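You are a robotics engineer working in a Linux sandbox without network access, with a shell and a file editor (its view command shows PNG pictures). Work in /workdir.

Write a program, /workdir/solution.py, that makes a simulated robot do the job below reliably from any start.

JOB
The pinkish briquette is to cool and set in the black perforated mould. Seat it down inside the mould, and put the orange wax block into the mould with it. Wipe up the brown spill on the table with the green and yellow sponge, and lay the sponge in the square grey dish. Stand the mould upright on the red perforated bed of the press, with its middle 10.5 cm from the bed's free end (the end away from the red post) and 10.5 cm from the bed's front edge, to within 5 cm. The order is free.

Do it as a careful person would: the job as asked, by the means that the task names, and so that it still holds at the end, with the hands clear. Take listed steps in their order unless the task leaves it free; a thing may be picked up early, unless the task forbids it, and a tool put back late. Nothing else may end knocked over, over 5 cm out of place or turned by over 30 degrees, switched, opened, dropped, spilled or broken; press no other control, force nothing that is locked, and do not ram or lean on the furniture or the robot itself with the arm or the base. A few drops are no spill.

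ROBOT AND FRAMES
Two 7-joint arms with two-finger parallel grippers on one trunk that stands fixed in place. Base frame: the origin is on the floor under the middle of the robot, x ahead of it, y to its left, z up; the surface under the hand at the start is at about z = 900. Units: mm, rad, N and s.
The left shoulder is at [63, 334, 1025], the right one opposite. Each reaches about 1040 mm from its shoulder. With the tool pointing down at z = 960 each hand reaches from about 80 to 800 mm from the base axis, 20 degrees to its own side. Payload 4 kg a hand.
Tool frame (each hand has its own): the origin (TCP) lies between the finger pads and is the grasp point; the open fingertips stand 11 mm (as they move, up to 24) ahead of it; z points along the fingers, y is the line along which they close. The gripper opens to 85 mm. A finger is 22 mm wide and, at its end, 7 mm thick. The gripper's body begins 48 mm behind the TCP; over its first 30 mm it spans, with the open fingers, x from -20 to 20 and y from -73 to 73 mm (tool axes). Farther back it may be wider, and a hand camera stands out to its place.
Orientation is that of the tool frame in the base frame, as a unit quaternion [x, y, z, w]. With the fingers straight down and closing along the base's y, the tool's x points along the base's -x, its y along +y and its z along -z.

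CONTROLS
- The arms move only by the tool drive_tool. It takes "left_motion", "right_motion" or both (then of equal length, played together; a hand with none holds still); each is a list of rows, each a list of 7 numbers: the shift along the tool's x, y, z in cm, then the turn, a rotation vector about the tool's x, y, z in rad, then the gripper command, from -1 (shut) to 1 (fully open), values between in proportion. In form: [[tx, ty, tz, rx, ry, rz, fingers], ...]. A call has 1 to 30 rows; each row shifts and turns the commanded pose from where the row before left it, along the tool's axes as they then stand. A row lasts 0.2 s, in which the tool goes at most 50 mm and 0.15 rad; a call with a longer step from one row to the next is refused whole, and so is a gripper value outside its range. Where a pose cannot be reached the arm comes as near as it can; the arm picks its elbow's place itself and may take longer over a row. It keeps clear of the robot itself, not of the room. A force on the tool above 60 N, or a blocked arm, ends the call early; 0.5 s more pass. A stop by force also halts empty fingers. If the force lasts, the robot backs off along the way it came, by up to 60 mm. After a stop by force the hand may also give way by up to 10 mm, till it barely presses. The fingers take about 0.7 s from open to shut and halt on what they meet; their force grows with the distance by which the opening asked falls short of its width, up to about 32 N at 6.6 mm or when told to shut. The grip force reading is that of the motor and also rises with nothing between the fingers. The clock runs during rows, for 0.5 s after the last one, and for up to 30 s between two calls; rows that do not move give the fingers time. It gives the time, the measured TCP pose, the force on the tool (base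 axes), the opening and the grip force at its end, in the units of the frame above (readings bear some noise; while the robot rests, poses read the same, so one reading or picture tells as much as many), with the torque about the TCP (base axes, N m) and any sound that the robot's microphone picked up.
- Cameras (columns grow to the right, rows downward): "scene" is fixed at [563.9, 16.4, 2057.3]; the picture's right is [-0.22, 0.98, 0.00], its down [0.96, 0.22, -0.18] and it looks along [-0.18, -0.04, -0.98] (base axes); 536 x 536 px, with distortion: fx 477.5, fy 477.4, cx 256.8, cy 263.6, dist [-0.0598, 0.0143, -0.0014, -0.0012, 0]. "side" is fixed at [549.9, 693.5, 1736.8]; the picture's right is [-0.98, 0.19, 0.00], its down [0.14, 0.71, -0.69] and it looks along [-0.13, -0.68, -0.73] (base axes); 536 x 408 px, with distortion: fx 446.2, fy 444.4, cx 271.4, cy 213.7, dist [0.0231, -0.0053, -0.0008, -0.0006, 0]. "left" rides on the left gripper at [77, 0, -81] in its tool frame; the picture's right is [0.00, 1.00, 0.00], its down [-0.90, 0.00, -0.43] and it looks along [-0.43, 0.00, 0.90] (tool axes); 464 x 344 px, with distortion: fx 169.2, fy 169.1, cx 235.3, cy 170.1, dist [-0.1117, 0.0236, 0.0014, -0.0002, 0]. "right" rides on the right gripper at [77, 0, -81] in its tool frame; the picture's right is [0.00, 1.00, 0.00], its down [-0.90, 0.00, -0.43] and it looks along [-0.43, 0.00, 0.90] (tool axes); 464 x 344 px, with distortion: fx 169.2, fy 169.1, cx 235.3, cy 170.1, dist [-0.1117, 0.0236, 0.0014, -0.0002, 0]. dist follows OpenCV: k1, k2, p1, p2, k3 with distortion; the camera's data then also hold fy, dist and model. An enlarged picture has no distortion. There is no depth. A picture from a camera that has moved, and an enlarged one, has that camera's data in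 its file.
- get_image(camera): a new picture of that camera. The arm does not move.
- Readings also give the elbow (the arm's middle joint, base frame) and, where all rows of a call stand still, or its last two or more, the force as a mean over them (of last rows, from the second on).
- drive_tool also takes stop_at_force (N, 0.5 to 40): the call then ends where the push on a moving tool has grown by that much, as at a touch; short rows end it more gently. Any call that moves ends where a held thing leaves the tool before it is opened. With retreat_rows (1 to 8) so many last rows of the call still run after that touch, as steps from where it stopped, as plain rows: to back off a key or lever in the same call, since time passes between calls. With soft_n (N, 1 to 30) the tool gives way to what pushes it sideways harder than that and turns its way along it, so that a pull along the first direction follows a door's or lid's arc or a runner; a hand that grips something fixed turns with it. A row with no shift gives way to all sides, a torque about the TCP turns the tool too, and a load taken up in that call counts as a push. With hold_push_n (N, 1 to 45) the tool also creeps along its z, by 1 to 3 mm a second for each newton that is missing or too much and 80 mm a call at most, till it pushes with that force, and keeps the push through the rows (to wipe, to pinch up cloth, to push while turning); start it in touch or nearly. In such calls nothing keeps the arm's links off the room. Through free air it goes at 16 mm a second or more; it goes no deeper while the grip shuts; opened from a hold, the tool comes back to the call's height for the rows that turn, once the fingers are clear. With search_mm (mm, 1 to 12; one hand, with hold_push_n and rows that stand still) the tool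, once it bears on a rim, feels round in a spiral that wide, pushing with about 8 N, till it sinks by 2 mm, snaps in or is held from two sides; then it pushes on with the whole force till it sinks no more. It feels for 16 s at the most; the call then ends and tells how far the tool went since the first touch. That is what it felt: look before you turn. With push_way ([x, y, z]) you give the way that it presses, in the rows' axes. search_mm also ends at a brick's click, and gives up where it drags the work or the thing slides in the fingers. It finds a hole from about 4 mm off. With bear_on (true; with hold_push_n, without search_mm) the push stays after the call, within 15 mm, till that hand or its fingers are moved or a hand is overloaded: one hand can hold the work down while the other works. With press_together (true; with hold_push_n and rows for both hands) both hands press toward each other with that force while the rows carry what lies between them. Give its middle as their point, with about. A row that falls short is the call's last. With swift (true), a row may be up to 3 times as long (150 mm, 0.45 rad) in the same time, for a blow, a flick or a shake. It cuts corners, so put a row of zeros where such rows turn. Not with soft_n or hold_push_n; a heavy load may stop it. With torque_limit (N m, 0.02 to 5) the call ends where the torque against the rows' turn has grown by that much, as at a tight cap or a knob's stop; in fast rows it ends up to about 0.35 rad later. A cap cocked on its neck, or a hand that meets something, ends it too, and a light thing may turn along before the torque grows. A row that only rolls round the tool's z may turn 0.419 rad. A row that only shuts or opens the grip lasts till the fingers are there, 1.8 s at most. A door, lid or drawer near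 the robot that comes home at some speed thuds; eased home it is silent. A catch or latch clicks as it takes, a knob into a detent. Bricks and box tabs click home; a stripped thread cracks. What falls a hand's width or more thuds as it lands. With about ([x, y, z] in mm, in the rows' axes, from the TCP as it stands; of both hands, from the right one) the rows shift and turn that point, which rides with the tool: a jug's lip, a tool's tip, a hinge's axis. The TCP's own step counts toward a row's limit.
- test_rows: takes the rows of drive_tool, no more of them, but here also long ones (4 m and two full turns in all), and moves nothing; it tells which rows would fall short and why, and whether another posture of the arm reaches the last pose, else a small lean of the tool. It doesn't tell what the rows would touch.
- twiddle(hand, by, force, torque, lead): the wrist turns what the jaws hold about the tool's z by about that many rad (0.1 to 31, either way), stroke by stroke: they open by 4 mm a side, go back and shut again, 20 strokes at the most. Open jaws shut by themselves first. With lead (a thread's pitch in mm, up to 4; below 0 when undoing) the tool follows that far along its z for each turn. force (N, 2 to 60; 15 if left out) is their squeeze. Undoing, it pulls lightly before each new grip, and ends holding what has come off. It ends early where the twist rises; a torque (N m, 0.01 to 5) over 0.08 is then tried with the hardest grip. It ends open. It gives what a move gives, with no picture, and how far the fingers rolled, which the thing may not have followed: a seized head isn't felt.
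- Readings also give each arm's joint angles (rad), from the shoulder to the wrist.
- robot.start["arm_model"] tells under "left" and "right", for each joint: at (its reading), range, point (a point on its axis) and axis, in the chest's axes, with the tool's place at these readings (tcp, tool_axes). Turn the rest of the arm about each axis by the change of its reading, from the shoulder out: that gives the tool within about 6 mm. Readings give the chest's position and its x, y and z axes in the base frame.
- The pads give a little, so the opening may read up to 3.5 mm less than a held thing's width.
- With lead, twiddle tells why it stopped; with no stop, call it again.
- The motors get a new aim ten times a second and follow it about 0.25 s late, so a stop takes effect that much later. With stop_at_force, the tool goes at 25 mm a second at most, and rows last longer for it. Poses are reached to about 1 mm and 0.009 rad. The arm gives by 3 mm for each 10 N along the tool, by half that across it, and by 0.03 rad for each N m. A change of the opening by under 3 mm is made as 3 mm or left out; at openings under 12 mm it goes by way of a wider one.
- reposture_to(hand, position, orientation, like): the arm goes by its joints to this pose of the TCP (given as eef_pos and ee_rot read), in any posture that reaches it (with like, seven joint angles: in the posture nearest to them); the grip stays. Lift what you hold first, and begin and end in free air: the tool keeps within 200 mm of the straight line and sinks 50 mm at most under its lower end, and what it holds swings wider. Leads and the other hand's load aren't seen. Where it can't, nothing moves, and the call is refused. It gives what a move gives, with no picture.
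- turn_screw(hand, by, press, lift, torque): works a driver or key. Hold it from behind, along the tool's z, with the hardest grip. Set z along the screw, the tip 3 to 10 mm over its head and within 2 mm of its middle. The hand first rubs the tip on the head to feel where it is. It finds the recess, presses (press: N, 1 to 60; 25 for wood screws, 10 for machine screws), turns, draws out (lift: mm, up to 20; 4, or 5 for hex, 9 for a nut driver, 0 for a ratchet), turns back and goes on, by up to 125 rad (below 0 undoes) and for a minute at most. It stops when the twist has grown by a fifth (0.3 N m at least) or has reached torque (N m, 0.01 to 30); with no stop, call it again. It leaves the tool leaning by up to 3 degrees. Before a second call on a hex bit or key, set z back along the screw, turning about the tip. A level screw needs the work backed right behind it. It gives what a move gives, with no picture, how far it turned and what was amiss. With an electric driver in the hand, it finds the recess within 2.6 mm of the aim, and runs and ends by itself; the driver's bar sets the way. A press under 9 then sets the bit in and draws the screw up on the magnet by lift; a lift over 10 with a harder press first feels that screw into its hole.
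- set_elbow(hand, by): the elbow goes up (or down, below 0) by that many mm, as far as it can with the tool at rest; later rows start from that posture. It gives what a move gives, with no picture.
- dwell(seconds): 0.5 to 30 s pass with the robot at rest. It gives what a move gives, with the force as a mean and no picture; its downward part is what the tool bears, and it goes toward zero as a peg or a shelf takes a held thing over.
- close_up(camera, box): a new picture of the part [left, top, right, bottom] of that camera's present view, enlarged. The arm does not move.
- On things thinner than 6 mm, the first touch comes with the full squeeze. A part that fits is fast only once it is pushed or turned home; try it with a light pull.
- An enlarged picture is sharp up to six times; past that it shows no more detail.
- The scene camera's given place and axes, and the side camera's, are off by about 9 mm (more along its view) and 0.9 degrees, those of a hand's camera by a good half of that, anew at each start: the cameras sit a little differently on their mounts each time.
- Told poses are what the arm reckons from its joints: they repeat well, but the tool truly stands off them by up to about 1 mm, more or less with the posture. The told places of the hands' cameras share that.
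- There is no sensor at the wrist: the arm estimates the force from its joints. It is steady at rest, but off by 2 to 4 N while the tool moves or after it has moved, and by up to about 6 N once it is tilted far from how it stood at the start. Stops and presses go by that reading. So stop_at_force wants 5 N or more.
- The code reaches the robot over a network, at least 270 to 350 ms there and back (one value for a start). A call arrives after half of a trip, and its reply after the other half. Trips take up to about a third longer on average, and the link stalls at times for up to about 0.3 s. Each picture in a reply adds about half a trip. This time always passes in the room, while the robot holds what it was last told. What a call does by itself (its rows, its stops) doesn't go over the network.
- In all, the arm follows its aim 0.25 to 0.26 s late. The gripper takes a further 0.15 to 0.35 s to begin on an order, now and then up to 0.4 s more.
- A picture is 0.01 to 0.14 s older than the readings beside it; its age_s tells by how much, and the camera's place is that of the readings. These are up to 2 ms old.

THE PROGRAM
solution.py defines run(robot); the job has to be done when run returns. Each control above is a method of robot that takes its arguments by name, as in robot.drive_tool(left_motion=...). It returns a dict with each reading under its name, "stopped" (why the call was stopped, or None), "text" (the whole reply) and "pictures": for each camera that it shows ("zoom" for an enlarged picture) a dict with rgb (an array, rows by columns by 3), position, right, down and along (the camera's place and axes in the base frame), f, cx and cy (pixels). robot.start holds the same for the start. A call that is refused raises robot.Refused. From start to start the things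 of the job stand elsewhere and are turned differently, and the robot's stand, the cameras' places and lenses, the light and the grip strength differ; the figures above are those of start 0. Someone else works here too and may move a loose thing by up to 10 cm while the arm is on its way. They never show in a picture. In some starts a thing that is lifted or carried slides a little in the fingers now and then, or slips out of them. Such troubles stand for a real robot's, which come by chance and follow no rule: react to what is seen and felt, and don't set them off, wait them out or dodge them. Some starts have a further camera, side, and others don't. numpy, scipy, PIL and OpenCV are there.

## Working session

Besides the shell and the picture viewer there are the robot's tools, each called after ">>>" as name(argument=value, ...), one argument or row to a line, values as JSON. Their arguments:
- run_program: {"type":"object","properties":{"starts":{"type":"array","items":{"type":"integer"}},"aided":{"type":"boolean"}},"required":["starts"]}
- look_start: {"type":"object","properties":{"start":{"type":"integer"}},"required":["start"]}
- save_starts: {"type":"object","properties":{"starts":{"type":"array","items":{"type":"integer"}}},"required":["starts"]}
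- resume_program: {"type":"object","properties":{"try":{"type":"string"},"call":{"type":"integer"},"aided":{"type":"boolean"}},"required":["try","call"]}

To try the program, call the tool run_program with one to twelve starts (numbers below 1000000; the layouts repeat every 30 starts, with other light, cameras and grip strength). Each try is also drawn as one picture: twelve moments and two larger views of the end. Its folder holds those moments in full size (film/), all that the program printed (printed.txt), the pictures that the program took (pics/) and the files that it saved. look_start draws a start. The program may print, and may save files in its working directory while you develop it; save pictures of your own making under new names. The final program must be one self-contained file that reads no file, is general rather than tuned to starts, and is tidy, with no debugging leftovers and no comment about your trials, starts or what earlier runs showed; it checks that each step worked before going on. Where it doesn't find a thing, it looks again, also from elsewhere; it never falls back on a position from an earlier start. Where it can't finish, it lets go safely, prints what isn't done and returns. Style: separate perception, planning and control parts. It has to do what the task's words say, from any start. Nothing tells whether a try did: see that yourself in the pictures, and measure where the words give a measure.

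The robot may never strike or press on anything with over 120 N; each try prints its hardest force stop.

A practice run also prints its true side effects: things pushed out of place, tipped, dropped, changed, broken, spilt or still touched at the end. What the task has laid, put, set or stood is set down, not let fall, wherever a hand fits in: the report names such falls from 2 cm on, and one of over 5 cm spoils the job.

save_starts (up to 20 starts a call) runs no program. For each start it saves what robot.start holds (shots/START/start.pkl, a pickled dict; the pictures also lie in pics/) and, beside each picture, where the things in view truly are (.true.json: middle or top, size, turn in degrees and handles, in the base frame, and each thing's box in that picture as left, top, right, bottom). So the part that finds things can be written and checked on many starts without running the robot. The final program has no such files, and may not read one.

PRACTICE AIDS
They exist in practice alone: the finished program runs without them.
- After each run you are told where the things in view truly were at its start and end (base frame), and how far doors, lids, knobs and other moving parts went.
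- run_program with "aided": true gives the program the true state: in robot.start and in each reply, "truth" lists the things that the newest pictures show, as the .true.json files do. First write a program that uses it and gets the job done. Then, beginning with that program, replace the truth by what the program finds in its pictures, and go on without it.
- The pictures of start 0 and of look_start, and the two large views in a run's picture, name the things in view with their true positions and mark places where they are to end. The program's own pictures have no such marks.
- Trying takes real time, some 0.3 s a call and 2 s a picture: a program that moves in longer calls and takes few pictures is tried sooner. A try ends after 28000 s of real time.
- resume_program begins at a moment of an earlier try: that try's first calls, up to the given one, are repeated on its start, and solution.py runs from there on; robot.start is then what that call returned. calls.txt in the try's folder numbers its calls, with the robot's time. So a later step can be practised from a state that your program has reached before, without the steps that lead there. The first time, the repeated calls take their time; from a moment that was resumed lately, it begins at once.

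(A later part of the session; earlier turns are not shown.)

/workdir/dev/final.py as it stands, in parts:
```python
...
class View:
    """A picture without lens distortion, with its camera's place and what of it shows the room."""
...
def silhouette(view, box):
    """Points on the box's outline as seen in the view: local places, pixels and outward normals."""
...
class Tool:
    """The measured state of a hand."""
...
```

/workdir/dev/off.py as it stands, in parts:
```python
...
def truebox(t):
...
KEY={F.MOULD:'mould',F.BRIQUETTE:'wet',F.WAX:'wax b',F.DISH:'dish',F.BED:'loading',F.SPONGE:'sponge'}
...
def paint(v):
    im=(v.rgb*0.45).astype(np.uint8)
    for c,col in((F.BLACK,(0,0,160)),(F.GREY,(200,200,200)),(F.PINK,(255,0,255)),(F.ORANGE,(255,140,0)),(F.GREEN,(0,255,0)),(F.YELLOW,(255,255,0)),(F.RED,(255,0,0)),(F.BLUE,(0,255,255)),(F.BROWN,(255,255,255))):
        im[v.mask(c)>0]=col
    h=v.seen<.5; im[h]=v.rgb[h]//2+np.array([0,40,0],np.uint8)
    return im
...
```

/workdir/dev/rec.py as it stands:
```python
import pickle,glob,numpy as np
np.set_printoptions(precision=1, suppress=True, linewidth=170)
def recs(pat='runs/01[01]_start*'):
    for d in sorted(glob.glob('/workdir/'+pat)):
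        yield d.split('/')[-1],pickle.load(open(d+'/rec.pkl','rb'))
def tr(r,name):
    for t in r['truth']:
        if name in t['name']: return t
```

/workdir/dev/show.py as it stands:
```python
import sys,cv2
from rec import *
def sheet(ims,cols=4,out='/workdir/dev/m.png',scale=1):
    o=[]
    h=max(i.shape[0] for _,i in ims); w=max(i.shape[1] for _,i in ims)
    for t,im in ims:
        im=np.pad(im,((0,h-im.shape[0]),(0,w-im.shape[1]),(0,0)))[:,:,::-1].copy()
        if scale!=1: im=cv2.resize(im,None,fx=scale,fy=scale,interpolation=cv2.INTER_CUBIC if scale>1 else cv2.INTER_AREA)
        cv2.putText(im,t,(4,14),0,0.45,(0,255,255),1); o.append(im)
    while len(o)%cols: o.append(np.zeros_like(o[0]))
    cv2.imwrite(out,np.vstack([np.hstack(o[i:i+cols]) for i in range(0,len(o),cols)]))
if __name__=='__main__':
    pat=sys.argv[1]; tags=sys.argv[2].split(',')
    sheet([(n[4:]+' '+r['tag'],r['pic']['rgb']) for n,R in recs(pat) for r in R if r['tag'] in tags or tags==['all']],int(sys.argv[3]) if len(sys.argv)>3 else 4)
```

>>> run_program(
  starts=[30,32],
  aided=true,
)

```text
start 30: the program crashed; ended at 530 s after 310 calls; force stops 0; side effects: mould is still touched; sponge was laid on the spill, not wiped over it; picture: runs/012_start30/film.png
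truly, at the start (base frame, mm): wet paper briquette middle [287.0, 326.0, 928.0], turned -7.0 degrees; briquette mould middle [401.0, 49.0, 950.0], turned -94.0 degrees; wax block middle [490.0, 250.0, 911.0], turned -90.0 degrees; sponge middle [273.0, -99.0, 916.0]; clip dish middle [516.0, -374.0, 912.0], turned 11.0 degrees; press loading bed top [680.0, 155.0, 945.0], turned -90.0 degrees; briquette press ram middle [680.0, -95.0, 1092.0], slid to 0.0 (shut -2.0, open 50.0); briquette press lever middle [680.0, 90.0, 1324.0], turned to -0.0 degrees (shut 0.0, open 38.0); rubber glove middle [510.0, 513.0, 1028.0], its own corners [[547.0, 567.0, 973.0], [555.0, 469.0, 973.0], [485.0, 480.0, 952.0], [474.0, 558.0, 975.0]], 35% lying open
truly, at the end (base frame, mm): wet paper briquette middle [676.0, 171.0, 977.0], turned 90.0 degrees; briquette mould middle [676.0, 194.0, 995.0], turned -90.0 degrees; wax block middle [678.0, 173.0, 1017.0], turned -180.0 degrees; sponge middle [273.0, -99.0, 916.0]; clip dish middle [516.0, -374.0, 912.0], turned 11.0 degrees; briquette press ram middle [680.0, -95.0, 1092.0], slid to 0.0 (shut -2.0, open 50.0); briquette press lever middle [680.0, 90.0, 1324.0], turned to -0.0 degrees (shut 0.0, open 38.0); pulp wad middle [745.0, 430.0, 952.0], turned -82.0 degrees; pulp wad middle [645.0, 455.0, 952.0], turned -83.0 degrees; pulp tub middle [705.0, 530.0, 1026.0], turned 50.0 degrees; pulp wad middle [705.0, 530.0, 952.0], turned -51.0 degrees; rubber glove middle [510.0, 513.0, 1028.0], its own corners [[547.0, 567.0, 973.0], [555.0, 469.0, 973.0], [485.0, 480.0, 952.0], [474.0, 558.0, 975.0]], 35% lying open; pulp wad middle [800.0, 520.0, 952.0], turned -85.0 degrees; pulp wad middle [615.0, 550.0, 952.0], turned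 -54.0 degrees; wax marker middle [562.0, -624.0, 913.0], turned -158.0 degrees
truly, parts that move: briquette press ram slides from -2 (shut) to 50 (open) mm: 0 at the start, 0 to 0 on the way, 0 at the end; briquette press lever turns from 0 (shut) to 38 (open) degrees: -0 at the start, -0 to -0 on the way, -0 at the end
Setback in 'add the wax': the mould is not to be seen
Setback in 'stand the mould': the mould is not to be seen
Setback in 'stand the mould': the mould is not where the hand came down
Setback in 'seat the briquette': the left hand fell short of its aim
Traceback (most recent call last):
  File "solution.py", line 1174, in work_off
    step()
    ~~~~^^
  File "solution.py", line 1249, in g
    try: r=f(self,*a,**k)
           ~^^^^^^^^^^^^^
  File "solution.py", line 1083, in seat_the_briquette
    bench.take(arm, BRIQUETTE)
    ~~~~~~~~~~^^^^^^^^^^^^^^^^
  File "solution.py", line 1249, in g
    try: r=f(self,*a,**k)
           ~^^^^^^^^^^^^^
  File "solution.py", line 1005, in take
    box, pose = self.hover(arm, thing, grasp_pose, grip.depth + HOVER)
                ~~~~~~~~~~^^^^^^^^^^^^^^^^^^^^^^^^^^^^^^^^^^^^^^^^^^^^
  File "solution.py", line 1249, in g
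    try: r=f(self,*a,**k)
           ~^^^^^^^^^^^^^
  File "solution.py", line 981, in hover
    self.travel(arm, pose.shifted(up=rise))
    ~~~~~~~~~~~^^^^^^^^^^^^^^^^^^^^^^^^^^^^
  File "solution.py", line 969, in travel
    arm.move(pose)
    ~~~~~~~~^^^^^^
  File "solution.py", line 823, in move
    raise Setback(f"the {self.side} hand fell short of its aim")
<run_path>.Setback: the left hand fell short of its aim

During handling of the above exception, another exception occurred:

Traceback (most recent call last):
  File "solution.py", line 1268, in run
    try: _run(_Proxy(robot))
         ~~~~^^^^^^^^^^^^^^^
  File "solution.py", line 1194, in run
    undone = [job.work_off(job.press_arm, job.inspect_press), job.work_off(job.wiping_arm, job.inspect_table)]
              ~~~~~~~~~~~~^^^^^^^^^^^^^^^^^^^^^^^^^^^^^^^^^^
  File "solution.py", line 1177, in work_off
    self.bench.recover(arm)
    ~~~~~~~~~~~~~~~~~~^^^^^
  File "solution.py", line 1249, in g
    try: r=f(self,*a,**k)
           ~^^^^^^^^^^^^^
  File "solution.py", line 1041, in recover
    arm.move(arm.pose.at_height(max(arm.pose.height, TRANSIT)))
    ~~~~~~~~^^^^^^^^^^^^^^^^^^^^^^^^^^^^^^^^^^^^^^^^^^^^^^^^^^^
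  File "solution.py", line 823, in move
    raise Setback(f"the {self.side} hand fell short of its aim")
<run_path>.Setback: the left hand fell short of its aim

start 32: the program crashed; ended at 486 s after 307 calls; force stops 0; side effects: none; picture: runs/012_start32/film.png
truly, at the start (base frame, mm): wet paper briquette middle [399.0, 298.0, 928.0], turned -34.0 degrees; briquette mould middle [392.0, 73.0, 950.0], turned -1.0 degrees; wax block middle [590.0, 250.0, 911.0], turned -90.0 degrees; sponge middle [565.0, -248.0, 916.0]; clip dish middle [489.0, -498.0, 912.0], turned -120.0 degrees; press loading bed top [780.0, 155.0, 945.0], turned -90.0 degrees; briquette press lever middle [780.0, 90.0, 1324.0], turned to -0.0 degrees (shut 0.0, open 38.0); briquette press ram middle [780.0, -95.0, 1092.0], slid to 0.0 (shut -2.0, open 50.0)
truly, at the end (base frame, mm): wet paper briquette middle [776.0, 169.0, 977.0], turned -90.0 degrees; briquette mould middle [775.0, 149.0, 995.0], turned 90.0 degrees; wax block middle [777.0, 169.0, 1017.0], turned 179.0 degrees; sponge middle [567.0, -247.0, 916.0]; clip dish middle [489.0, -498.0, 912.0], turned -120.0 degrees; press loading bed top [780.0, 155.0, 945.0], turned -90.0 degrees; briquette press ram middle [780.0, -95.0, 1092.0], slid to 0.0 (shut -2.0, open 50.0); rubber glove middle [610.0, 513.0, 1028.0], its own corners [[647.0, 567.0, 973.0], [655.0, 469.0, 973.0], [585.0, 480.0, 952.0], [574.0, 558.0, 975.0]], 35% lying open; briquette press lever middle [780.0, 90.0, 1324.0], turned to -0.0 degrees (shut 0.0, open 38.0); rubber glove middle [645.0, 642.0, 1026.0], its own corners [[646.0, 695.0, 979.0], [590.0, 617.0, 981.0], [645.0, 589.0, 959.0], [692.0, 654.0, 942.0]],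 32% lying open
truly, parts that move: briquette press lever turns from 0 (shut) to 38 (open) degrees: -0 at the start, -0 to -0 on the way, -0 at the end; briquette press ram slides from -2 (shut) to 50 (open) mm: 0 at the start, 0 to 0 on the way, 0 at the end; wipes tub lid turns from 0 (shut) to 120 (open) degrees: -0 at the start, -0 to -0 on the way, -0 at the end
 last):
  File "<frozen runpy>", line 203, in _run_module_as_main
  File "<frozen runpy>", line 88, in _run_code
  File "solution.py", line 1268, in run
    try: _run(_Proxy(robot))
         ~~~~^^^^^^^^^^^^^^^
  File "solution.py", line 1194, in run
    undone = [job.work_off(job.press_arm, job.inspect_press), job.work_off(job.wiping_arm, job.inspect_table)]
                                                              ~~~~~~~~~~~~^^^^^^^^^^^^^^^^^^^^^^^^^^^^^^^^^^^
  File "solution.py", line 1169, in work_off
    step = inspect()
  File "solution.py", line 1249, in g
    try: r=f(self,*a,**k)
           ~^^^^^^^^^^^^^
  File "solution.py", line 1107, in inspect_table
    dish = bench.find(arm, DISH)
  File "solution.py", line 1249, in g
    try: r=f(self,*a,**k)
           ~^^^^^^^^^^^^^
  File "solution.py", line 950, in find
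    self.places[thing] = lead and self.examine(arm, lead)
                                  ~~~~~~~~~~~~^^^^^^^^^^^
  File "solution.py", line 1249, in g
    try: r=f(self,*a,**k)
           ~^^^^^^^^^^^^^
  File "solution.py", line 939, in examine
    self.travel(arm, look_pose(box, self.heading_for(arm, box), arm.load))
                                    ~~~~~~~~~~~~~~~~^^^^^^^^^^
  File "solution.py", line 934, in heading_for
    return choose_heading(arm.side, box, poses, others + [self.press.head], self.tub)
  File "solution.py", line 728, in choose_heading
    return min(headings, key=lambda heading: 0.1 * abs(heading + 8 * OUTWARD[side])
               + sum(awkwardness(side, pose, boxes, cloud) for pose in poses_for(heading)))
  File "solution.py", line 729, in <lambda>
    + sum(awkwardness(side, pose, boxes, cloud) for pose in poses_for(heading)))
                                                            ~~~~~~~~~^^^^^^^^^
  File "solution.py", line 929, in poses
    final = arm.load.standing(box.centre, heading, box.bottom) if arm.load else grasp_pose(box, heading)
                                                                                ~~~~~~~~~~^^^^^^^^^^^^^^
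  File "solution.py", line 700, in grasp_pose
    grip = GRIPS[box.thing]
           ~~~~~^^^^^^^^^^^
KeyError: Thing(name='dish', size=(130, 130, 25), rounding=4, colours=[((-0.36, -0.17), (0.24, 0.46), (-1.0, 0.6))], edge_colours=None, content_colours=[((-1.05, -0.45), (-0.35, 0.15), (-1.3, 0.2)), ((-0.5, -0.08), (-2.5, -0.2), (-1.2, 0.9))])
```

```bash
cd /workdir/runs; grep -vE '^   #' 012_start30/log.txt | cut -c1-170 | head -120
```

```text
> calibrate 
mount [-2.4  6.1 -1.8  0.1 -0.3 -0.1]
> calibrate 
mount [ 3.2  2.5  4.1  0.4 -0.1  0.1]
      refine press bed [676.9  37.6 922.5] yaw 89.9 ERR [1.1 4.6 0. ] -0.1 tilt None score 1.45 from [656.   38.  922.5]
      refine press bed [680.2 116.9 922.5] yaw 89.0 ERR [80.4  1.3  0. ] -1.0 tilt None score 0.00 from [656.  146.  922.5]
      refine press bed [678.7 -51.6 922.5] yaw 88.9 ERR [-88.1   2.8   0. ] -1.1 tilt None score 0.00 from [656.  -70.  922.5]
      refine mould [400.8  29.3 950. ] yaw -3.9 ERR [1.2 0.4 0. ] 0.1 tilt 0 score 1.57 from [396.  18. 950.]
      refine mould [400.8  29.5 950. ] yaw -4.1 ERR [1.1 0.5 0. ] -0.1 tilt 0 score 1.55 from [396.  66. 950.]
      refine mould [372.4 168.9 950. ] yaw -101.0 ERR [-36.9 137.6   0. ] -97.0 tilt 0 score 0.00 from [352.  38. 950.]
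      refine briquette [286.1 325.8 928.5] yaw 82.8 ERR [-0.3  0.8  0.5] -0.2 tilt 0 score 1.86 from [288.  326.  928.5]
      refine briquette [286.1 325.8 928.5] yaw 82.8 ERR [-0.3  0.8  0.5] -0.2 tilt 0 score 1.87 from [284.  286.  928.5]
      refine briquette [286.1 325.8 928.5] yaw 82.8 ERR [-0.3  0.8  0.5] -0.2 tilt 0 score 1.86 from [292.  366.  928.5]
      refine wax block [490.2 249.5 911. ] yaw 90.5 ERR [0.5 0.2 0. ] 0.5 tilt 0 score 1.59 from [488. 246. 911.]
      refine wax block [490.2 249.5 911. ] yaw 90.5 ERR [0.5 0.2 0. ] 0.5 tilt 0 score 1.59 from [480. 262. 911.]
      refine wax block [490.1 249.6 911. ] yaw 90.4 ERR [0.4 0.1 0. ] 0.4 tilt 0 score 1.58 from [480. 230. 911.]
      refine sponge [272.2 -97.7 916.5] yaw 100.2 ERR [1.4 0.5 0.5] -0.7 tilt None score 1.75 from [ 272.  -102.   916.5]
      refine sponge [272.2 -97.7 916.5] yaw 100.2 ERR [1.4 0.5 0.5] -0.7 tilt None score 1.75 from [268.  -70.  916.5]
      refine sponge [516.1 599.5 916.5] yaw 94.6 ERR [ 639.7 -371.2    0.5] -6.3 tilt None score 0.00 from [516.  590.  916.5]
      refine dish [ 516.9 -372.2  912.5] yaw 10.8 ERR [1.2 1.6 0.5] -0.2 tilt 0 score 1.74 from [ 516.  -374.   912.5]
      refine dish [ 512.3 -349.   912.5] yaw 11.4 ERR [ 1.2 25.2  0.5] 0.4 tilt 0 score 1.27 from [ 500.  -310.   912.5]
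      refine dish [ 537.5 -367.9  912.5] yaw 11.2 ERR [22.2  1.9  0.5] 0.2 tilt 0 score 0.00 from [ 580.  -362.   912.5]
      refine dish [735.4 279.6 957.5] yaw 13.3 ERR [340.  599.7  45.5] 2.3 tilt 0 score 0.00 from [736.  278.  957.5]
> inspect_press 
< inspect_press  stand_the_mould
> stand_the_mould 
> take mould
> hover mould
> find mould
> examine mould
      refine mould [401.   28.8 950. ] yaw -3.8 ERR [ 1.4 -0.1  0. ] 0.2 tilt 0 score 1.73 from [394.8  26.3 950. ]
      refine mould [401.   28.8 950. ] yaw -3.9 ERR [ 1.4 -0.1  0. ] 0.1 tilt 0 score 1.72 from [442.8  20.3 950. ]
      refine mould [401.   28.8 950. ] yaw -3.8 ERR [ 1.4 -0.1  0. ] 0.2 tilt 0 score 1.73 from [346.8  29.3 950. ]
      refine mould [401.   28.8 950. ] yaw -3.8 ERR [ 1.4 -0.1  0. ] 0.2 tilt 0 score 1.74 from [400.8  29.3 950. ]
< examine mould mould [401.   28.8 950. ] yaw -3.8 ERR [ 1.4 -0.1  0. ] 0.2 tilt 0
< find mould mould [401.   28.8 950. ] yaw -3.8 ERR [ 1.4 -0.1  0. ] 0.2 tilt 0
> lies_still mould
      refine mould [400.6  28.3 950. ] yaw -3.6 ERR [ 1.  -0.6  0. ] 0.4 tilt 0 score 1.75 from [401.   28.8 950. ]
< lies_still mould True
< hover mould mould [401.   28.8 950. ] yaw -3.8 ERR [ 1.4 -0.1  0. ] 0.2 tilt 0
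> lower 
> set_down 
> lower 
> let_go 
> inspect_press 
> find mould
> examine mould
      refine mould [595.3 210.6 950. ] yaw -89.3 ERR [-80.7  36.6 -45. ] -89.3 tilt 0 score 0.00 from [568.  206.6 950. ]
      refine mould [596.6 109.  950. ] yaw -89.1 ERR [-79.4 -65.  -45. ] -89.1 tilt 0 score 0.00 from [568.  137.6 950. ]
      refine mould [702.  266.3 950. ] yaw 160.4 ERR [ 26.   92.3 -45. ] 160.4 tilt 0 score 0.00 from [694.  302.6 950. ]
      refine mould [676.9 173.3 995. ] yaw 0.5 ERR [ 0.9 -0.7  0. ] 0.5 tilt 0 score 1.64 from [670.  170.6 995. ]
      refine mould [676.8 173.2 995. ] yaw 0.4 ERR [ 0.8 -0.8  0. ] 0.4 tilt 0 score 1.66 from [718.  170.6 995. ]
      refine mould [676.9 173.4 995. ] yaw 0.5 ERR [ 0.9 -0.6  0. ] 0.5 tilt 0 score 1.65 from [622.  170.6 995. ]
      refine mould [676.9 173.7 995.3] yaw 0.5 ERR [ 0.9 -0.3  0.3] 0.5 tilt 0 score 1.62 from [676.  173.6 995.3]
< examine mould mould [676.8 173.2 995. ] yaw 0.4 ERR [ 0.8 -0.8  0. ] 0.4 tilt 0
< find mould mould [676.8 173.2 995. ] yaw 0.4 ERR [ 0.8 -0.8  0. ] 0.4 tilt 0
      refine briquette [676.8 173.2 977.5] yaw 0.4 ERR [-104.1 -405.5   49.5] -82.6 tilt 0 score 0.00 from [676.8 173.2 977.5]
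< inspect_press  seat_the_briquette
> seat_the_briquette 
> take briquette
> hover briquette
> find briquette
> examine briquette
      refine briquette [287.1 327.1 928.5] yaw 83.0 ERR [1.1 0.1 0.5] 0.0 tilt 0 score 1.93 from [286.1 325.8 928.5]
      refine briquette [291.3 361.5 928.5] yaw 83.1 ERR [35.8  0.   0.5] 0.1 tilt 0 score 1.35 from [295.1 364.8 928.5]
      refine briquette [278.1 256.3 928.5] yaw 82.5 ERR [-70.2   0.3   0.5] -0.5 tilt 0 score 1.01 from [283.1 283.8 928.5]
      refine briquette [287.1 327.1 928.5] yaw 83.0 ERR [1.1 0.1 0.5] 0.0 tilt 0 score 1.93 from [286.1 325.8 928.5]
< examine briquette briquette [287.1 327.1 928.5] yaw 83.0 ERR [1.1 0.1 0.5] 0.0 tilt 0
< find briquette briquette [287.1 327.1 928.5] yaw 83.0 ERR [1.1 0.1 0.5] 0.0 tilt 0
> lies_still briquette
      refine briquette [286.9 326.8 928.5] yaw 83.1 ERR [0.8 0.2 0.5] 0.1 tilt 0 score 1.89 from [287.1 327.1 928.5]
< lies_still briquette True
< hover briquette briquette [287.1 327.1 928.5] yaw 83.0 ERR [1.1 0.1 0.5] 0.0 tilt 0
> lower 
> lower 
> let_go 
> inspect_press 
> find mould
> examine mould
      refine mould [594.8 170.2 950. ] yaw -89.6 ERR [-81.2  -3.8 -45. ] -89.6 tilt 0 score 0.00 from [568.8 137.2 950. ]
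      refine mould [594.2 266.9 950. ] yaw -89.7 ERR [-81.8  92.9 -45. ] -89.7 tilt 0 score 0.00 from [568.8 206.2 950. ]
      refine mould [670.8 280.  950. ] yaw 171.5 ERR [ -5.2 106.  -45. ] 171.5 tilt 0 score 0.00 from [697.8 296.2 950. ]
      refine mould [677. 173. 995.] yaw 0.4 ERR [ 1. -1.  0.] 0.4 tilt 0 score 1.57 from [670.8 170.2 995. ]
      refine mould [627.2 156.4 995. ] yaw -89.5 ERR [-48.8 -17.6   0. ] -89.5 tilt 0 score 0.00 from [604.8 125.2 995. ]
      refine mould [698.9 321.6 995. ] yaw 113.3 ERR [ 22.9 147.6   0. ] 113.3 tilt 0 score 0.00 from [727.8 218.2 995. ]
      refine mould [677. 173. 995.] yaw 0.4 ERR [ 1. -1.  0.] 0.4 tilt 0 score 1.57 from [676.8 173.2 995. ]
< examine mould mould [677. 173. 995.] yaw 0.4 ERR [ 1. -1.  0.] 0.4 tilt 0
< find mould mould [677. 173. 995.] yaw 0.4 ERR [ 1. -1.  0.] 0.4 tilt 0
      refine briquette [683.6 173.4 977.5] yaw -2.2 ERR [-7.6 -2.4  0.5] -2.2 tilt 0 score 1.33 from [677.  173.  977.5]
< inspect_press  add_the_wax
> add_the_wax 
> take wax block
> hover wax block
> find wax block
> examine wax block
      refine wax block [490.7 249.3 911. ] yaw 90.5 ERR [0.7 0.7 0. ] 0.5 tilt 0 score 1.59 from [493.2 249.5 911. ]
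      refine wax block [490.2 268.7 911. ] yaw 92.4 ERR [-18.7   0.2   0. ] 2.4 tilt 0 score 0.89 from [490.2 267.5 911. ]
      refine wax block [491.  237.5 911. ] yaw 90.6 ERR [12.5  1.   0. ] 0.6 tilt 0 score 1.01 from [493.2 231.5 911. ]
      refine wax block [571.2 198.5 956. ] yaw 120.0 ERR [51.5 81.2 45. ] 30.0 tilt 0 score 0.00 from [571.2 198.5 956. ]
      refine wax block [580.2 180.5 956. ] yaw 45.0 ERR [69.5 90.2 45. ] -45.0 tilt 0 score 0.00 from [580.2 180.5 956. ]
      refine wax block [490.7 249.3 911. ] yaw 90.6 ERR [0.7 0.7 0. ] 0.6 tilt 0 score 1.59 from [490.2 249.5 911. ]
< examine wax block wax block [490.7 249.3 911. ] yaw 90.6 ERR [0.7 0.7 0. ] 0.6 tilt 0
< find wax block wax block [490.7 249.3 911. ] yaw 90.6 ERR [0.7 0.7 0. ] 0.6 tilt 0
> lies_still wax block
      refine wax block [491.  249.2 911. ] yaw 90.4 ERR [0.8 1.  0. ] 0.4 tilt 0 score 1.49 from [490.7 249.3 911. ]
< lies_still wax block True
< hover wax block wax block [490.7 249.3 911. ] yaw 90.6 ERR [0.7 0.7 0. ] 0.6 tilt 0
> lower 
> hover mould
> find mould
> examine mould
      refine mould [594.9 109.5 950. ] yaw -89.8 ERR [-81.1 -64.5 -45. ] -89.8 tilt 0 score 0.00 from [566. 113. 950.]
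      refine mould [686.1 166.7 995. ] yaw 8.5 ERR [10.1 -7.3  0. ] 8.5 tilt 0 score 0.00 from [671. 170. 995.]
      refine mould [676.5 161.  995. ] yaw -179.9 ERR [  0.5 -13.    0. ] -179.9 tilt 0 score 0.00 from [677. 173. 995.]
      refine mould [ 272.4 -480.1  950. ] yaw -172.7 ERR [-403.6 -654.1  -45. ] -172.7 tilt 0 score 0.00 from [ 244. -478.  950.]
      refine mould [ 373.3 -635.1  950. ] yaw 163.5 ERR [-302.7 -809.1  -45. ] 163.5 tilt 0 score 0.00 from [ 364. -662.  950.]
      refine mould [ 748.3 -179.7  950. ] yaw -44.0 ERR [  72.3 -353.7  -45. ] -44.0 tilt 0 score 0.00 from [ 760. -206.  950.]
      refine mould [ 764.  -194.1  950. ] yaw -45.2 ERR [  88.  -368.1  -45. ] -45.2 tilt 0 score 0.00 from [ 800. -234.  950.]
      refine mould [ 710.6 -156.5  950. ] yaw 142.0 ERR [  34.6 -330.5  -45. ] 142.0 tilt 0 score 0.00 from [ 712. -206.  950.]
      refine mould [719.6 264.  950. ] yaw -170.9 ERR [ 43.6  90.  -45. ] -170.9 tilt 0 score 0.00 from [708. 290. 950.]
```

```bash
cd /workdir/dev; cat > r2.py <<'E'
import pickle,glob,sys,types,cv2,numpy as np
import final as F
from show import sheet
from off import truebox,tr,KEY,err,paint
np.set_printoptions(precision=1,suppress=True,linewidth=170)
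def load(d):
    R,M=pickle.load(open('/workdir/runs/'+d+'/rec2.pkl','rb')); return R,dict(zip(('right','left'),M))
def runs(pat):
    for d in sorted(glob.glob('/workdir/runs/'+pat+'/rec2.pkl')): yield (d.split('/')[-2],*load(d.split('/')[-2]))
def view(C,r):
    if r['cam'] in C: return F.View(r['pic'],F.Tool(r['p'],r['R'],r['open']),*C[r['cam']])
    return F.View(r['pic'])
def panel(v,boxes=(),k=1.5):
    im=cv2.resize((255*(v.rgb/255.)**.65).astype(np.uint8),None,fx=k,fy=k,interpolation=cv2.INTER_CUBIC)
    h=cv2.resize(v.seen,im.shape[1::-1])<.5; im[h,1]=np.minimum(im[h,1].astype(int)+25,255)
    for B,col in boxes:
        if B is not None:
            for p in F.silhouette(v,B)[1]: cv2.circle(im,tuple(np.round((p+.5)*k-.5).astype(int).tolist()),1,col,-1)
    return im
if __name__=='__main__':
    R,C=load(sys.argv[1]); ims=[]
    for i in map(int,sys.argv[2].split(',')):
        v=view(C,R[i]); ims.append(('%d %s'%(i,R[i]['tag']),panel(v,k=1.25)))
        if len(sys.argv)>3: ims.append(('',cv2.resize(paint(v),None,fx=1.25,fy=1.25)))
    sheet(ims,min(len(ims),3 if len(sys.argv)<4 else 2))
E
grep -E 'picture|^> (exam|lies)|STOP|>>' ../runs/012_start30/log.txt | sed -n '13,50p' | cut -c1-200 | tr '\n' ';'; echo;  grep -E 'STOP|>>' ../runs/012_start30/log.txt | cut -c1-330| tail -4; python3 r2.py 012_start30 17,19,22 p
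```

```text
> examine mould;   #37 picture left rec 12;> lies_still mould;   #42 picture left rec 13;   #51 t=102 l rows 13 {'stop_at_force': 12} p [ 674.6  127.3 1028.2] h 0 F [1.0, -0.5, -3.9] open 4.0 27.2 q [ 0.7  0.5  0.4  1.4 -0.   0.8 -0.4] STOP stopped in row 13 (left hand): the force on the ;> examine mould;   #58 picture left rec 14;   #60 picture left rec 15;> examine briquette;   #65 picture left rec 16;> lies_still briquette;   #69 picture left rec 17;   #79 t=154 l rows 19 {'stop_at_force': 6} p [ 673.2  172.5 1061.3] h 1 F [1.3, -0.4, -4.0] open 80.0 29.1 q [ 0.2  0.4 -0.3  1.5  0.5  0.7 -0.7] STOP stopped in row 18 (left hand): the force on the ;> examine mould;   #85 picture left rec 18;   #87 picture left rec 19;> examine wax block;   #93 picture left rec 20;> lies_still wax block;   #98 picture left rec 21;> examine mould;   #109 picture left rec 22;   #113 picture scene rec 23;   #114 picture side rec 24;   #117 picture left rec 25;   #120 picture left rec 26;   #124 picture left rec 27;   #128 picture left rec 28;   #131 picture left rec 29;   #137 picture right rec 30;   #140 picture right rec 31;   #144 picture right rec 32;   #148 picture right rec 33;   #151 picture right rec 34;   #160 t=294 l rows 10 {'stop_at_force': 10} p [490.8 242.  937. ] h 91 F [1.1, -0.8, -1.4] open 34.7 29.5 q [ 0.6  0.6  0.1  1.6  0.4  1.3 -2.3] STOP stopped in row 7 (left hand): the force on the t;   #168 picture scene rec 35;   #169 picture side rec 36;   #172 picture left rec 37;
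   #51 t=102 l rows 13 {'stop_at_force': 12} p [ 674.6  127.3 1028.2] h 0 F [1.0, -0.5, -3.9] open 4.0 27.2 q [ 0.7  0.5  0.4  1.4 -0.   0.8 -0.4] STOP stopped in row 13 (left hand): the force on the tool changed by as much as was asked; the commanded 
   #79 t=154 l rows 19 {'stop_at_force': 6} p [ 673.2  172.5 1061.3] h 1 F [1.3, -0.4, -4.0] open 80.0 29.1 q [ 0.2  0.4 -0.3  1.5  0.5  0.7 -0.7] STOP stopped in row 18 (left hand): the force on the tool changed by as much as was asked; the commanded 
   #160 t=294 l rows 10 {'stop_at_force': 10} p [490.8 242.  937. ] h 91 F [1.1, -0.8, -1.4] open 34.7 29.5 q [ 0.6  0.6  0.1  1.6  0.4  1.3 -2.3] STOP stopped in row 7 (left hand): the force on the tool changed by as much as was asked; the commanded p
   #294 t=510 l rows 20 {'stop_at_force': 6} p [ 670.1  173.3 1039.9] h 0 F [1.0, 0.3, 0.4] open 34.7 29.9 q [ 0.5  0.4  0.3  1.5  0.   0.7 -0.3] STOP stopped in row 18 (left hand): the force on the tool changed by as much as was asked; the commanded 
```

View /workdir/dev/m.png

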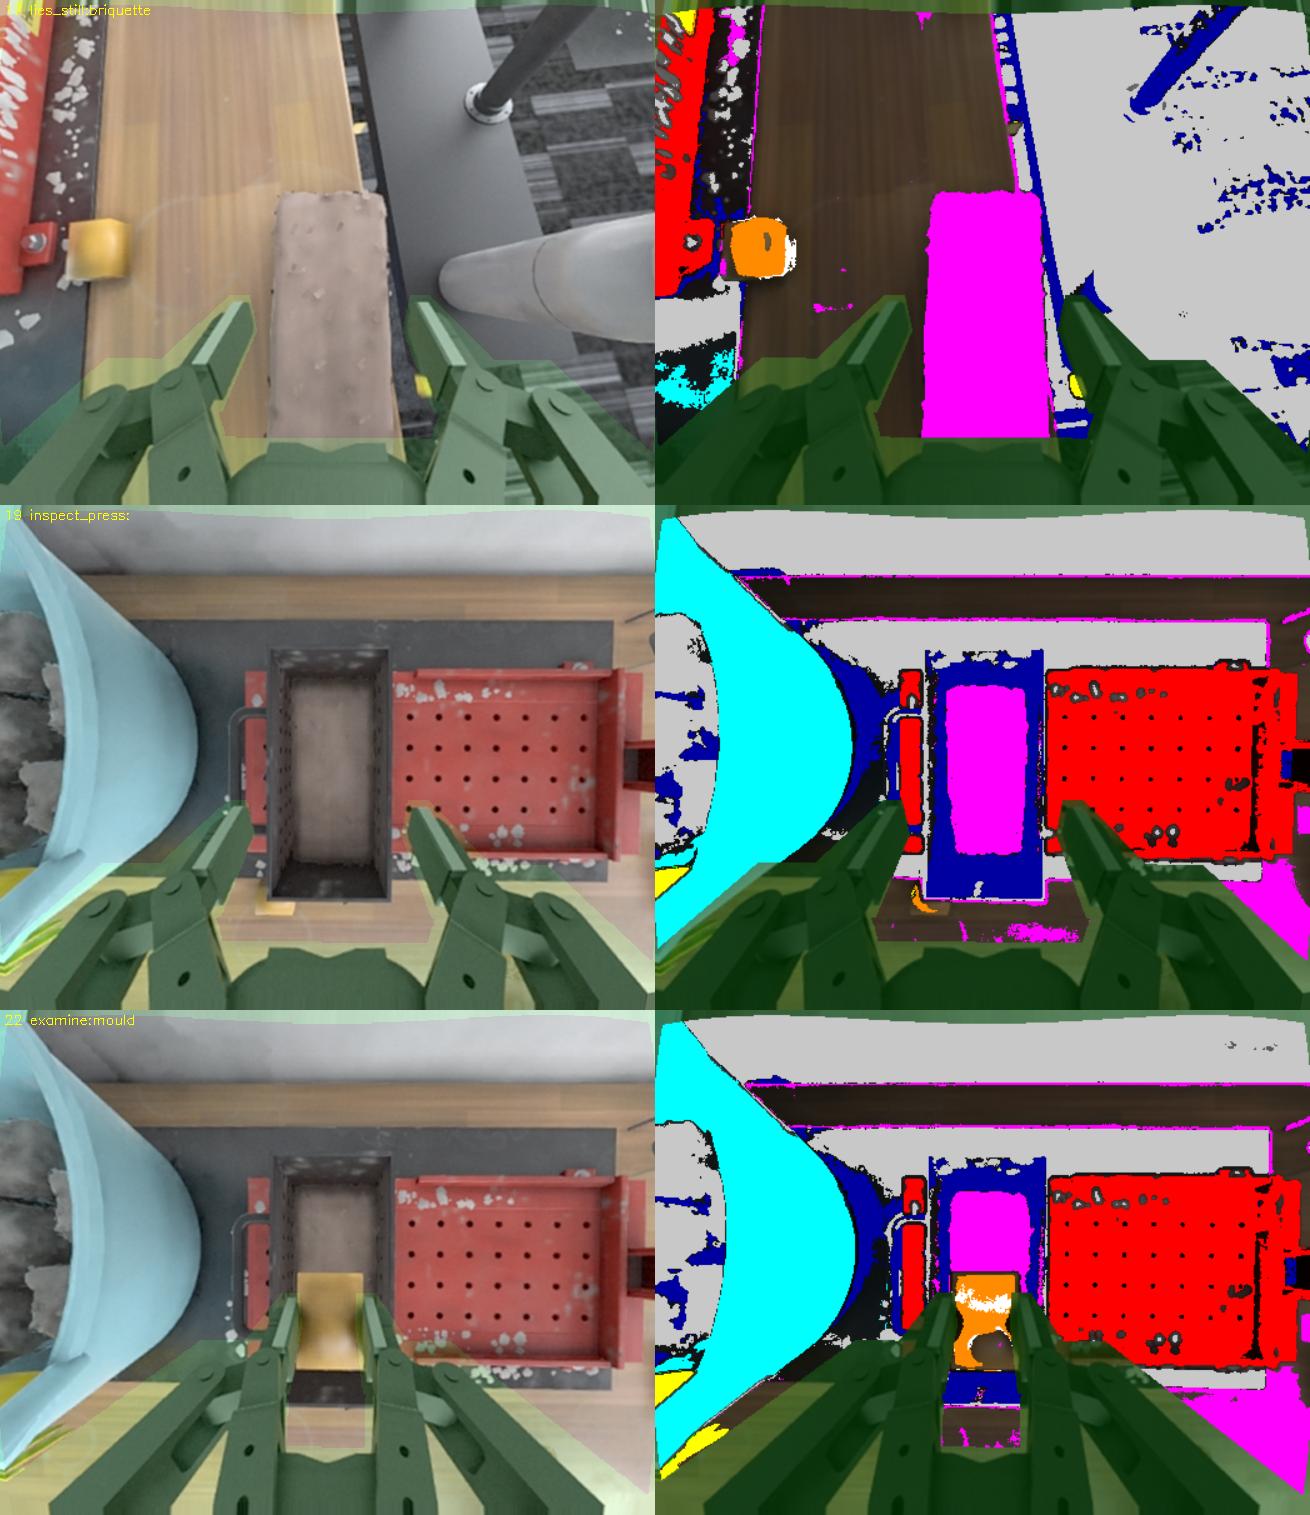

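```bash
cd /workdir/runs; grep -vE 'refine' 012_start30/log.txt | grep -B14 -A6 'fell short' | cut -c1-170 | head -40; echo; grep -vE '^   #|refine' 012_start32/log.txt | grep -E '^<|PRINT' | cut -c1-150
```

```text
< inspect_press  seat_the_briquette
> seat_the_briquette 
> take briquette
> hover briquette
> find briquette
> examine briquette
   #304 t=523 l rows 1  p [ 659.1  176.1 1100.2] h -2 F [1.1, -0.6, 0.4] open 84.8 0.2 q [ 0.5  0.4  0.3  1.2 -0.   1.1 -0.2] 
   #305 t=524 l rows 1  p [ 658.5  174.6 1061.6] h -2 F [2.2, 0.2, 0.1] open 84.8 0.0 q [ 0.5  0.4  0.3  1.3 -0.   0.9 -0.2] 
   #306 t=525 l rows 2  p [ 658.5  174.9 1061.5] h -2 F [2.3, 0.2, 0.2] open 84.8 0.1 q [ 0.5  0.4  0.3  1.3 -0.   0.9 -0.2] 
   #307 picture left rec 68
< examine briquette briquette [668.7 174.8 973.5] yaw -1.2 ERR [ 7.3 -3.8 -3.5] -1.2 tilt 0
< find briquette briquette [668.7 174.8 973.5] yaw -1.2 ERR [ 7.3 -3.8 -3.5] -1.2 tilt 0
   #308 t=528 l rows 2  p [ 667.7  174.2 1061.7] h -1 F [2.2, -0.5, 0.1] open 84.8 0.0 q [ 0.6  0.4  0.3  1.5  0.1  0.7 -0.3] 
   #309 t=529 l rows 1  p [ 667.7  175.1 1059.6] h -1 F [-1.4, 0.6, 24.9] open 86.1 2.2 q [ 0.6  0.4  0.3  1.6  0.1  0.6 -0.3] 
PRINT Setback in 'seat the briquette': the left hand fell short of its aim
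> recover 
   #310 t=530 l rows 1  p [ 667.5  174.9 1059.9] h -1 F [2.5, -0.4, 3.2] open 85.1 1.2 q [ 0.6  0.4  0.3  1.5  0.1  0.6 -0.3] 
Traceback (most recent call last):
  File "solution.py", line 1174, in work_off
    step()
    ~~~~^^
--
           ~^^^^^^^^^^^^^
  File "solution.py", line 1005, in take
    box, pose = self.hover(arm, thing, grasp_pose, grip.depth + HOVER)
                ~~~~~~~~~~^^^^^^^^^^^^^^^^^^^^^^^^^^^^^^^^^^^^^^^^^^^^
  File "solution.py", line 1249, in g
    try: r=f(self,*a,**k)
           ~^^^^^^^^^^^^^
  File "solution.py", line 981, in hover
    self.travel(arm, pose.shifted(up=rise))
    ~~~~~~~~~~~^^^^^^^^^^^^^^^^^^^^^^^^^^^^
  File "solution.py", line 969, in travel
    arm.move(pose)
    ~~~~~~~~^^^^^^
  File "solution.py", line 823, in move
    raise Setback(f"the {self.side} hand fell short of its aim")
<run_path>.Setback: the left hand fell short of its aim

During handling of the above exception, another exception occurred:

< inspect_press  stand_the_mould
< examine mould mould [412.1  74.2 950. ] yaw 89.0 ERR [ 1.6 -0.   0. ] -0.0 tilt 0
< find mould mould [412.1  74.2 950. ] yaw 89.0 ERR [ 1.6 -0.   0. ] -0.0 tilt 0
< lies_still mould True
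< hover mould mould [412.1  74.2 950. ] yaw 89.0 ERR [ 1.6 -0.   0. ] -0.0 tilt 0
< examine mould mould [774.9 172.2 995. ] yaw 179.8 ERR [0.1 0.8 0. ] -0.2 tilt 0
< find mould mould [774.9 172.2 995. ] yaw 179.8 ERR [0.1 0.8 0. ] -0.2 tilt 0
< inspect_press  seat_the_briquette
< examine briquette briquette [398.9 297.8 928.5] yaw 56.1 ERR [-0.2 -0.   0.5] 0.1 tilt 0
< find briquette briquette [398.9 297.8 928.5] yaw 56.1 ERR [-0.2 -0.   0.5] 0.1 tilt 0
< lies_still briquette True
< hover briquette briquette [398.9 297.8 928.5] yaw 56.1 ERR [-0.2 -0.   0.5] 0.1 tilt 0
< examine mould mould [774.7 169.  995. ] yaw 179.5 ERR [0.3 0.  0. ] -0.5 tilt 0
< find mould mould [774.7 169.  995. ] yaw 179.5 ERR [0.3 0.  0. ] -0.5 tilt 0
< inspect_press  add_the_wax
< examine wax block wax block [590.5 248.6 911. ] yaw 91.2 ERR [1.4 0.5 0. ] 1.2 tilt 0
< find wax block wax block [590.5 248.6 911. ] yaw 91.2 ERR [1.4 0.5 0. ] 1.2 tilt 0
< lies_still wax block True
< hover wax block wax block [590.5 248.6 911. ] yaw 91.2 ERR [1.4 0.5 0. ] 1.2 tilt 0
< examine mould mould [775.3 168.9 995. ] yaw 179.1 ERR [-0.3  0.1  0. ] -0.9 tilt 0
< find mould mould [775.3 168.9 995. ] yaw 179.1 ERR [-0.3  0.1  0. ] -0.9 tilt 0
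< lies_still mould True
< hover mould mould [775.3 168.9 995. ] yaw 179.1 ERR [-0.3  0.1  0. ] -0.9 tilt 0
< examine mould mould [774.8 168.6 995. ] yaw 179.7 ERR [0.2 0.4 0. ] -0.3 tilt 0
< find mould mould [774.8 168.6 995. ] yaw 179.7 ERR [0.2 0.4 0. ] -0.3 tilt 0
< inspect_press  seat_the_briquette
PRINT Setback in 'seat the briquette': the briquette is not to be seen
< examine mould mould [775.2 168.8 995. ] yaw 179.5 ERR [-0.2  0.2  0. ] -0.5 tilt 0
< find mould mould [775.2 168.8 995. ] yaw 179.5 ERR [-0.2  0.2  0. ] -0.5 tilt 0
< inspect_press  seat_the_briquette
PRINT Setback in 'seat the briquette': the briquette is not to be seen
< examine mould mould [774.7 168.7 995. ] yaw 179.6 ERR [0.3 0.3 0. ] -0.4 tilt 0
< find mould mould [774.7 168.7 995. ] yaw 179.6 ERR [0.3 0.3 0. ] -0.4 tilt 0
< spill_is_gone  False
< inspect_table  wipe_the_spill
< examine sponge sponge [ 564.9 -247.8  916.5] yaw 74.7 ERR [-0.2 -0.1  0.5] 0.1 tilt None
< find sponge sponge [ 564.9 -247.8  916.5] yaw 74.7 ERR [-0.2 -0.1  0.5] 0.1 tilt None
< lies_still sponge True
< hover sponge sponge [ 564.9 -247.8  916.5] yaw 74.7 ERR [-0.2 -0.1  0.5] 0.1 tilt None
< spill_is_gone  True
< examine dish dish [ 491.7 -496.9  912.5] yaw 59.8 ERR [-2.3  1.7  0.5] -0.2 tilt 0
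< find dish dish [ 491.7 -496.9  912.5] yaw 59.8 ERR [-2.3  1.7  0.5] -0.2 tilt 0
< lies_still dish False
< examine dish dish [ 491.5 -497.3  912.5] yaw 59.8 ERR [-1.9  1.8  0.5] -0.2 tilt 0
< find dish dish [ 491.5 -497.3  912.5] yaw 59.8 ERR [-1.9  1.8  0.5] -0.2 tilt 0
< lies_still dish False
< examine dish dish [ 491.6 -497.1  912.5] yaw 59.7 ERR [-2.1  1.7  0.5] -0.3 tilt 0
< find dish dish [ 491.6 -497.1  912.5] yaw 59.7 ERR [-2.1  1.7  0.5] -0.3 tilt 0
< lies_still dish False
PRINT Setback in 'wipe the spill': the dish is not where the hand came down
< spill_is_gone  True
```

```bash
cd /workdir/runs; grep -vE 'refine' 012_start32/log.txt | awk '/> take briq/,/< find mould/' | head -48 | cut -c1-150; grep -A3 '> lies_still dish' 012_start32/log.txt | head -4 | cut -c1-160; grep -A3 '> examine dish' 012_start32/log.txt | grep picture; cd ../dev;  python3 - <<'E'
from r2 import *
R,C=load('012_start32')
ims=[]
ids=[i for i,r in enumerate(R) if 'dish' in r['tag'] or 'spill' in r['tag']][:5]+[i for i,r in enumerate(R) if 'inspect_press' in r['tag']][2:3]
for i in ids:
    t=tr(R[i],'dish'); v=view(C,R[i]); ims.append(('%d %s'%(i,R[i]['tag']),panel(v,[(t and truebox(t),(0,255,0))],1.25)))
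sheet(ims,3)
E
```

```text
> take briquette
> hover briquette
> find briquette
> examine briquette
   #63 t=115 l rows 7  p [ 505.7  172.3 1111.2] h -0 F [-0.5, 0.2, 0.0] open 85.2 0.2 q [ 2.5 -0.2  1.8  1.7  0.5  1.1 -0.8] 
   #64 t=117 l rows 8  p [ 383.3  277.5 1079.3] h 56 F [1.0, 0.3, 0.8] open 85.2 0.0 q [ 2.3  0.2  1.9  1.9  0.3  1.2 -1.4] 
   #65 t=118 l rows 1  p [ 382.8  277.1 1067.5] h 56 F [0.3, 1.4, 0.5] open 85.2 0.1 q [ 2.3  0.2  1.9  1.9  0.3  1.2 -1.4] 
   #66 t=119 l rows 2  p [ 382.9  277.2 1067.6] h 56 F [0.3, 1.3, 0.6] open 85.2 0.0 q [ 2.3  0.2  1.9  1.9  0.3  1.2 -1.4] 
   #67 picture left rec 16
< examine briquette briquette [398.9 297.8 928.5] yaw 56.1 ERR [-0.2 -0.   0.5] 0.1 tilt 0
< find briquette briquette [398.9 297.8 928.5] yaw 56.1 ERR [-0.2 -0.   0.5] 0.1 tilt 0
   #68 t=121 l rows 2  p [ 398.6  296.7 1067.2] h 56 F [-0.7, -1.0, 1.0] open 85.2 0.1 q [ 2.1  0.2  1.7  2.   0.4  1.1 -1.6] 
   #69 t=122 l rows 2  p [399.3 296.6 993.1] h 56 F [0.6, 0.1, -0.2] open 85.2 0.0 q [ 1.8  0.3  1.4  2.1  0.4  0.8 -1.6] 
> lies_still briquette
   #70 t=124 l rows 2  p [399.  296.2 992.8] h 56 F [1.2, 0.1, -0.6] open 85.2 0.1 q [ 1.8  0.3  1.4  2.1  0.4  0.8 -1.6] 
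   #71 picture left rec 17
< lies_still briquette True
< hover briquette briquette [398.9 297.8 928.5] yaw 56.1 ERR [-0.2 -0.   0.5] 0.1 tilt 0
> lower 
   #72 t=125 l rows 1  p [397.9 297.4 992.9] h 56 F [1.7, 0.4, 0.3] open 85.2 0.0 q [ 1.8  0.3  1.4  2.1  0.4  0.8 -1.6] 
   #73 t=128 l rows 11 {'stop_at_force': 8} p [398.2 295.4 950.7] h 56 F [-0.7, 0.2, 1.1] open 85.2 0.0 q [ 1.6  0.4  1.3  2.2  0.3  0.7 -1.6] 
   #74 t=130 l rows 2  p [397.7 295.4 951. ] h 56 F [-1.4, 1.9, 1.7] open 80.0 42.3 q [ 1.6  0.4  1.3  2.2  0.3  0.7 -1.6] 
   #75 t=131 l rows 2  p [398.4 296.4 976. ] h 56 F [0.8, 0.1, -8.5] open 80.0 42.8 q [ 1.7  0.4  1.4  2.2  0.3  0.8 -1.6] 
   #76 t=133 l rows 2  p [ 397.9  296.1 1008.2] h 56 F [-0.2, -0.2, -8.7] open 80.0 42.3 q [ 1.8  0.3  1.5  2.1  0.4  0.9 -1.6] 
   #77 t=135 l rows 8  p [ 505.3  171.9 1008.6] h -0 F [-0.8, -0.2, -7.5] open 80.0 43.1 q [ 1.3  0.2  0.9  2.1  0.3  0.4 -0.7] 
   #78 t=137 l rows 6  p [ 505.3  173.1 1121.4] h -0 F [0.5, -0.3, -8.2] open 80.0 43.0 q [ 1.4 -0.   0.9  1.8  0.4  0.8 -0.7] 
   #79 t=141 l rows 13  p [ 772.6  172.5 1120.4] h -0 F [-0.4, 0.6, -7.5] open 80.0 42.7 q [ 0.6  0.7  0.7  1.  -0.4  1.  -0. ] 
> lower 
   #80 t=142 l rows 1  p [ 772.5  171.5 1121.1] h 0 F [-0.9, 0.9, -7.1] open 80.0 42.0 q [ 0.6  0.7  0.7  1.  -0.4  1.  -0. ] 
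   #81 t=147 l rows 19 {'stop_at_force': 6} p [ 772.8  172.4 1061.5] h -0 F [0.4, 0.2, -2.2] open 80.0 42.1 q [ 0.6  0.7  0.7  1.1 -0.4  0.9  0. ] STO
> let_go 
   #82 t=149 l rows 2  p [ 773.2  172.1 1060.2] h -0 F [0.1, -1.0, 0.1] open 85.2 0.0 q [ 0.6  0.7  0.7  1.1 -0.4  0.9  0. ] 
   #83 t=150 l rows 1  p [ 772.4  171.7 1093.5] h -0 F [0.0, -0.4, -0.3] open 85.2 0.1 q [ 0.6  0.7  0.7  1.  -0.4  1.  -0. ] 
> inspect_press 
> find mould
> examine mould
   #84 t=151 l rows 1  p [ 772.7  171.9 1100.9] h -0 F [-0.9, -0.4, -1.1] open 85.2 0.1 q [ 0.6  0.7  0.7  1.  -0.4  1.  -0. ] 
   #85 t=152 l rows 2  p [ 749.9  171.8 1099.3] h -0 F [1.1, 0.7, 0.4] open 85.2 0.1 q [ 0.5  0.7  0.7  0.8 -0.4  1.3 -0.1] 
   #86 t=153 l rows 2  p [ 750.   171.9 1099.5] h -0 F [0.9, 0.5, 0.2] open 85.2 0.1 q [ 0.5  0.7  0.7  0.8 -0.4  1.3 -0.1] 
   #87 picture left rec 18
< examine mould mould [774.7 169.  995. ] yaw 179.5 ERR [0.3 0.  0. ] -0.5 tilt 0
< find mould mould [774.7 169.  995. ] yaw 179.5 ERR [0.3 0.  0. ] -0.5 tilt 0
> take briquette
> hover briquette
> find briquette
> examine briquette
   #126 t=212 l rows 1  p [ 742.9  171.5 1100.3] h -6 F [1.3, 0.1, -1.1] open 85.2 0.1 q [ 0.5  0.7  0.5  0.8 -0.3  1.2  0. ] 
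   #127 t=213 l rows 1  p [ 742.5  172.3 1061.1] h -6 F [-1.0, -0.6, 0.2] open 85.2 0.1 q [ 0.5  0.7  0.5  1.  -0.3  1.1  0. ] 
> lies_still dish
   #276 t=443 r rows 2  p [ 489.4 -495.2  981. ] h -30 F [-0.5, 1.4, -2.4] open 45.6 5.4 q [ 0.4  0.4  0.9  1.8 -0.4  0.9  0.2] 
   #277 picture right rec 61
      refine dish [ 489.  -501.5  912.5] yaw 58.8 ERR [3.  1.7 0.5] -1.2 tilt 0 score 0.00 from [ 491.7 -496.9  912.5]
   #273 picture right rec 60
```

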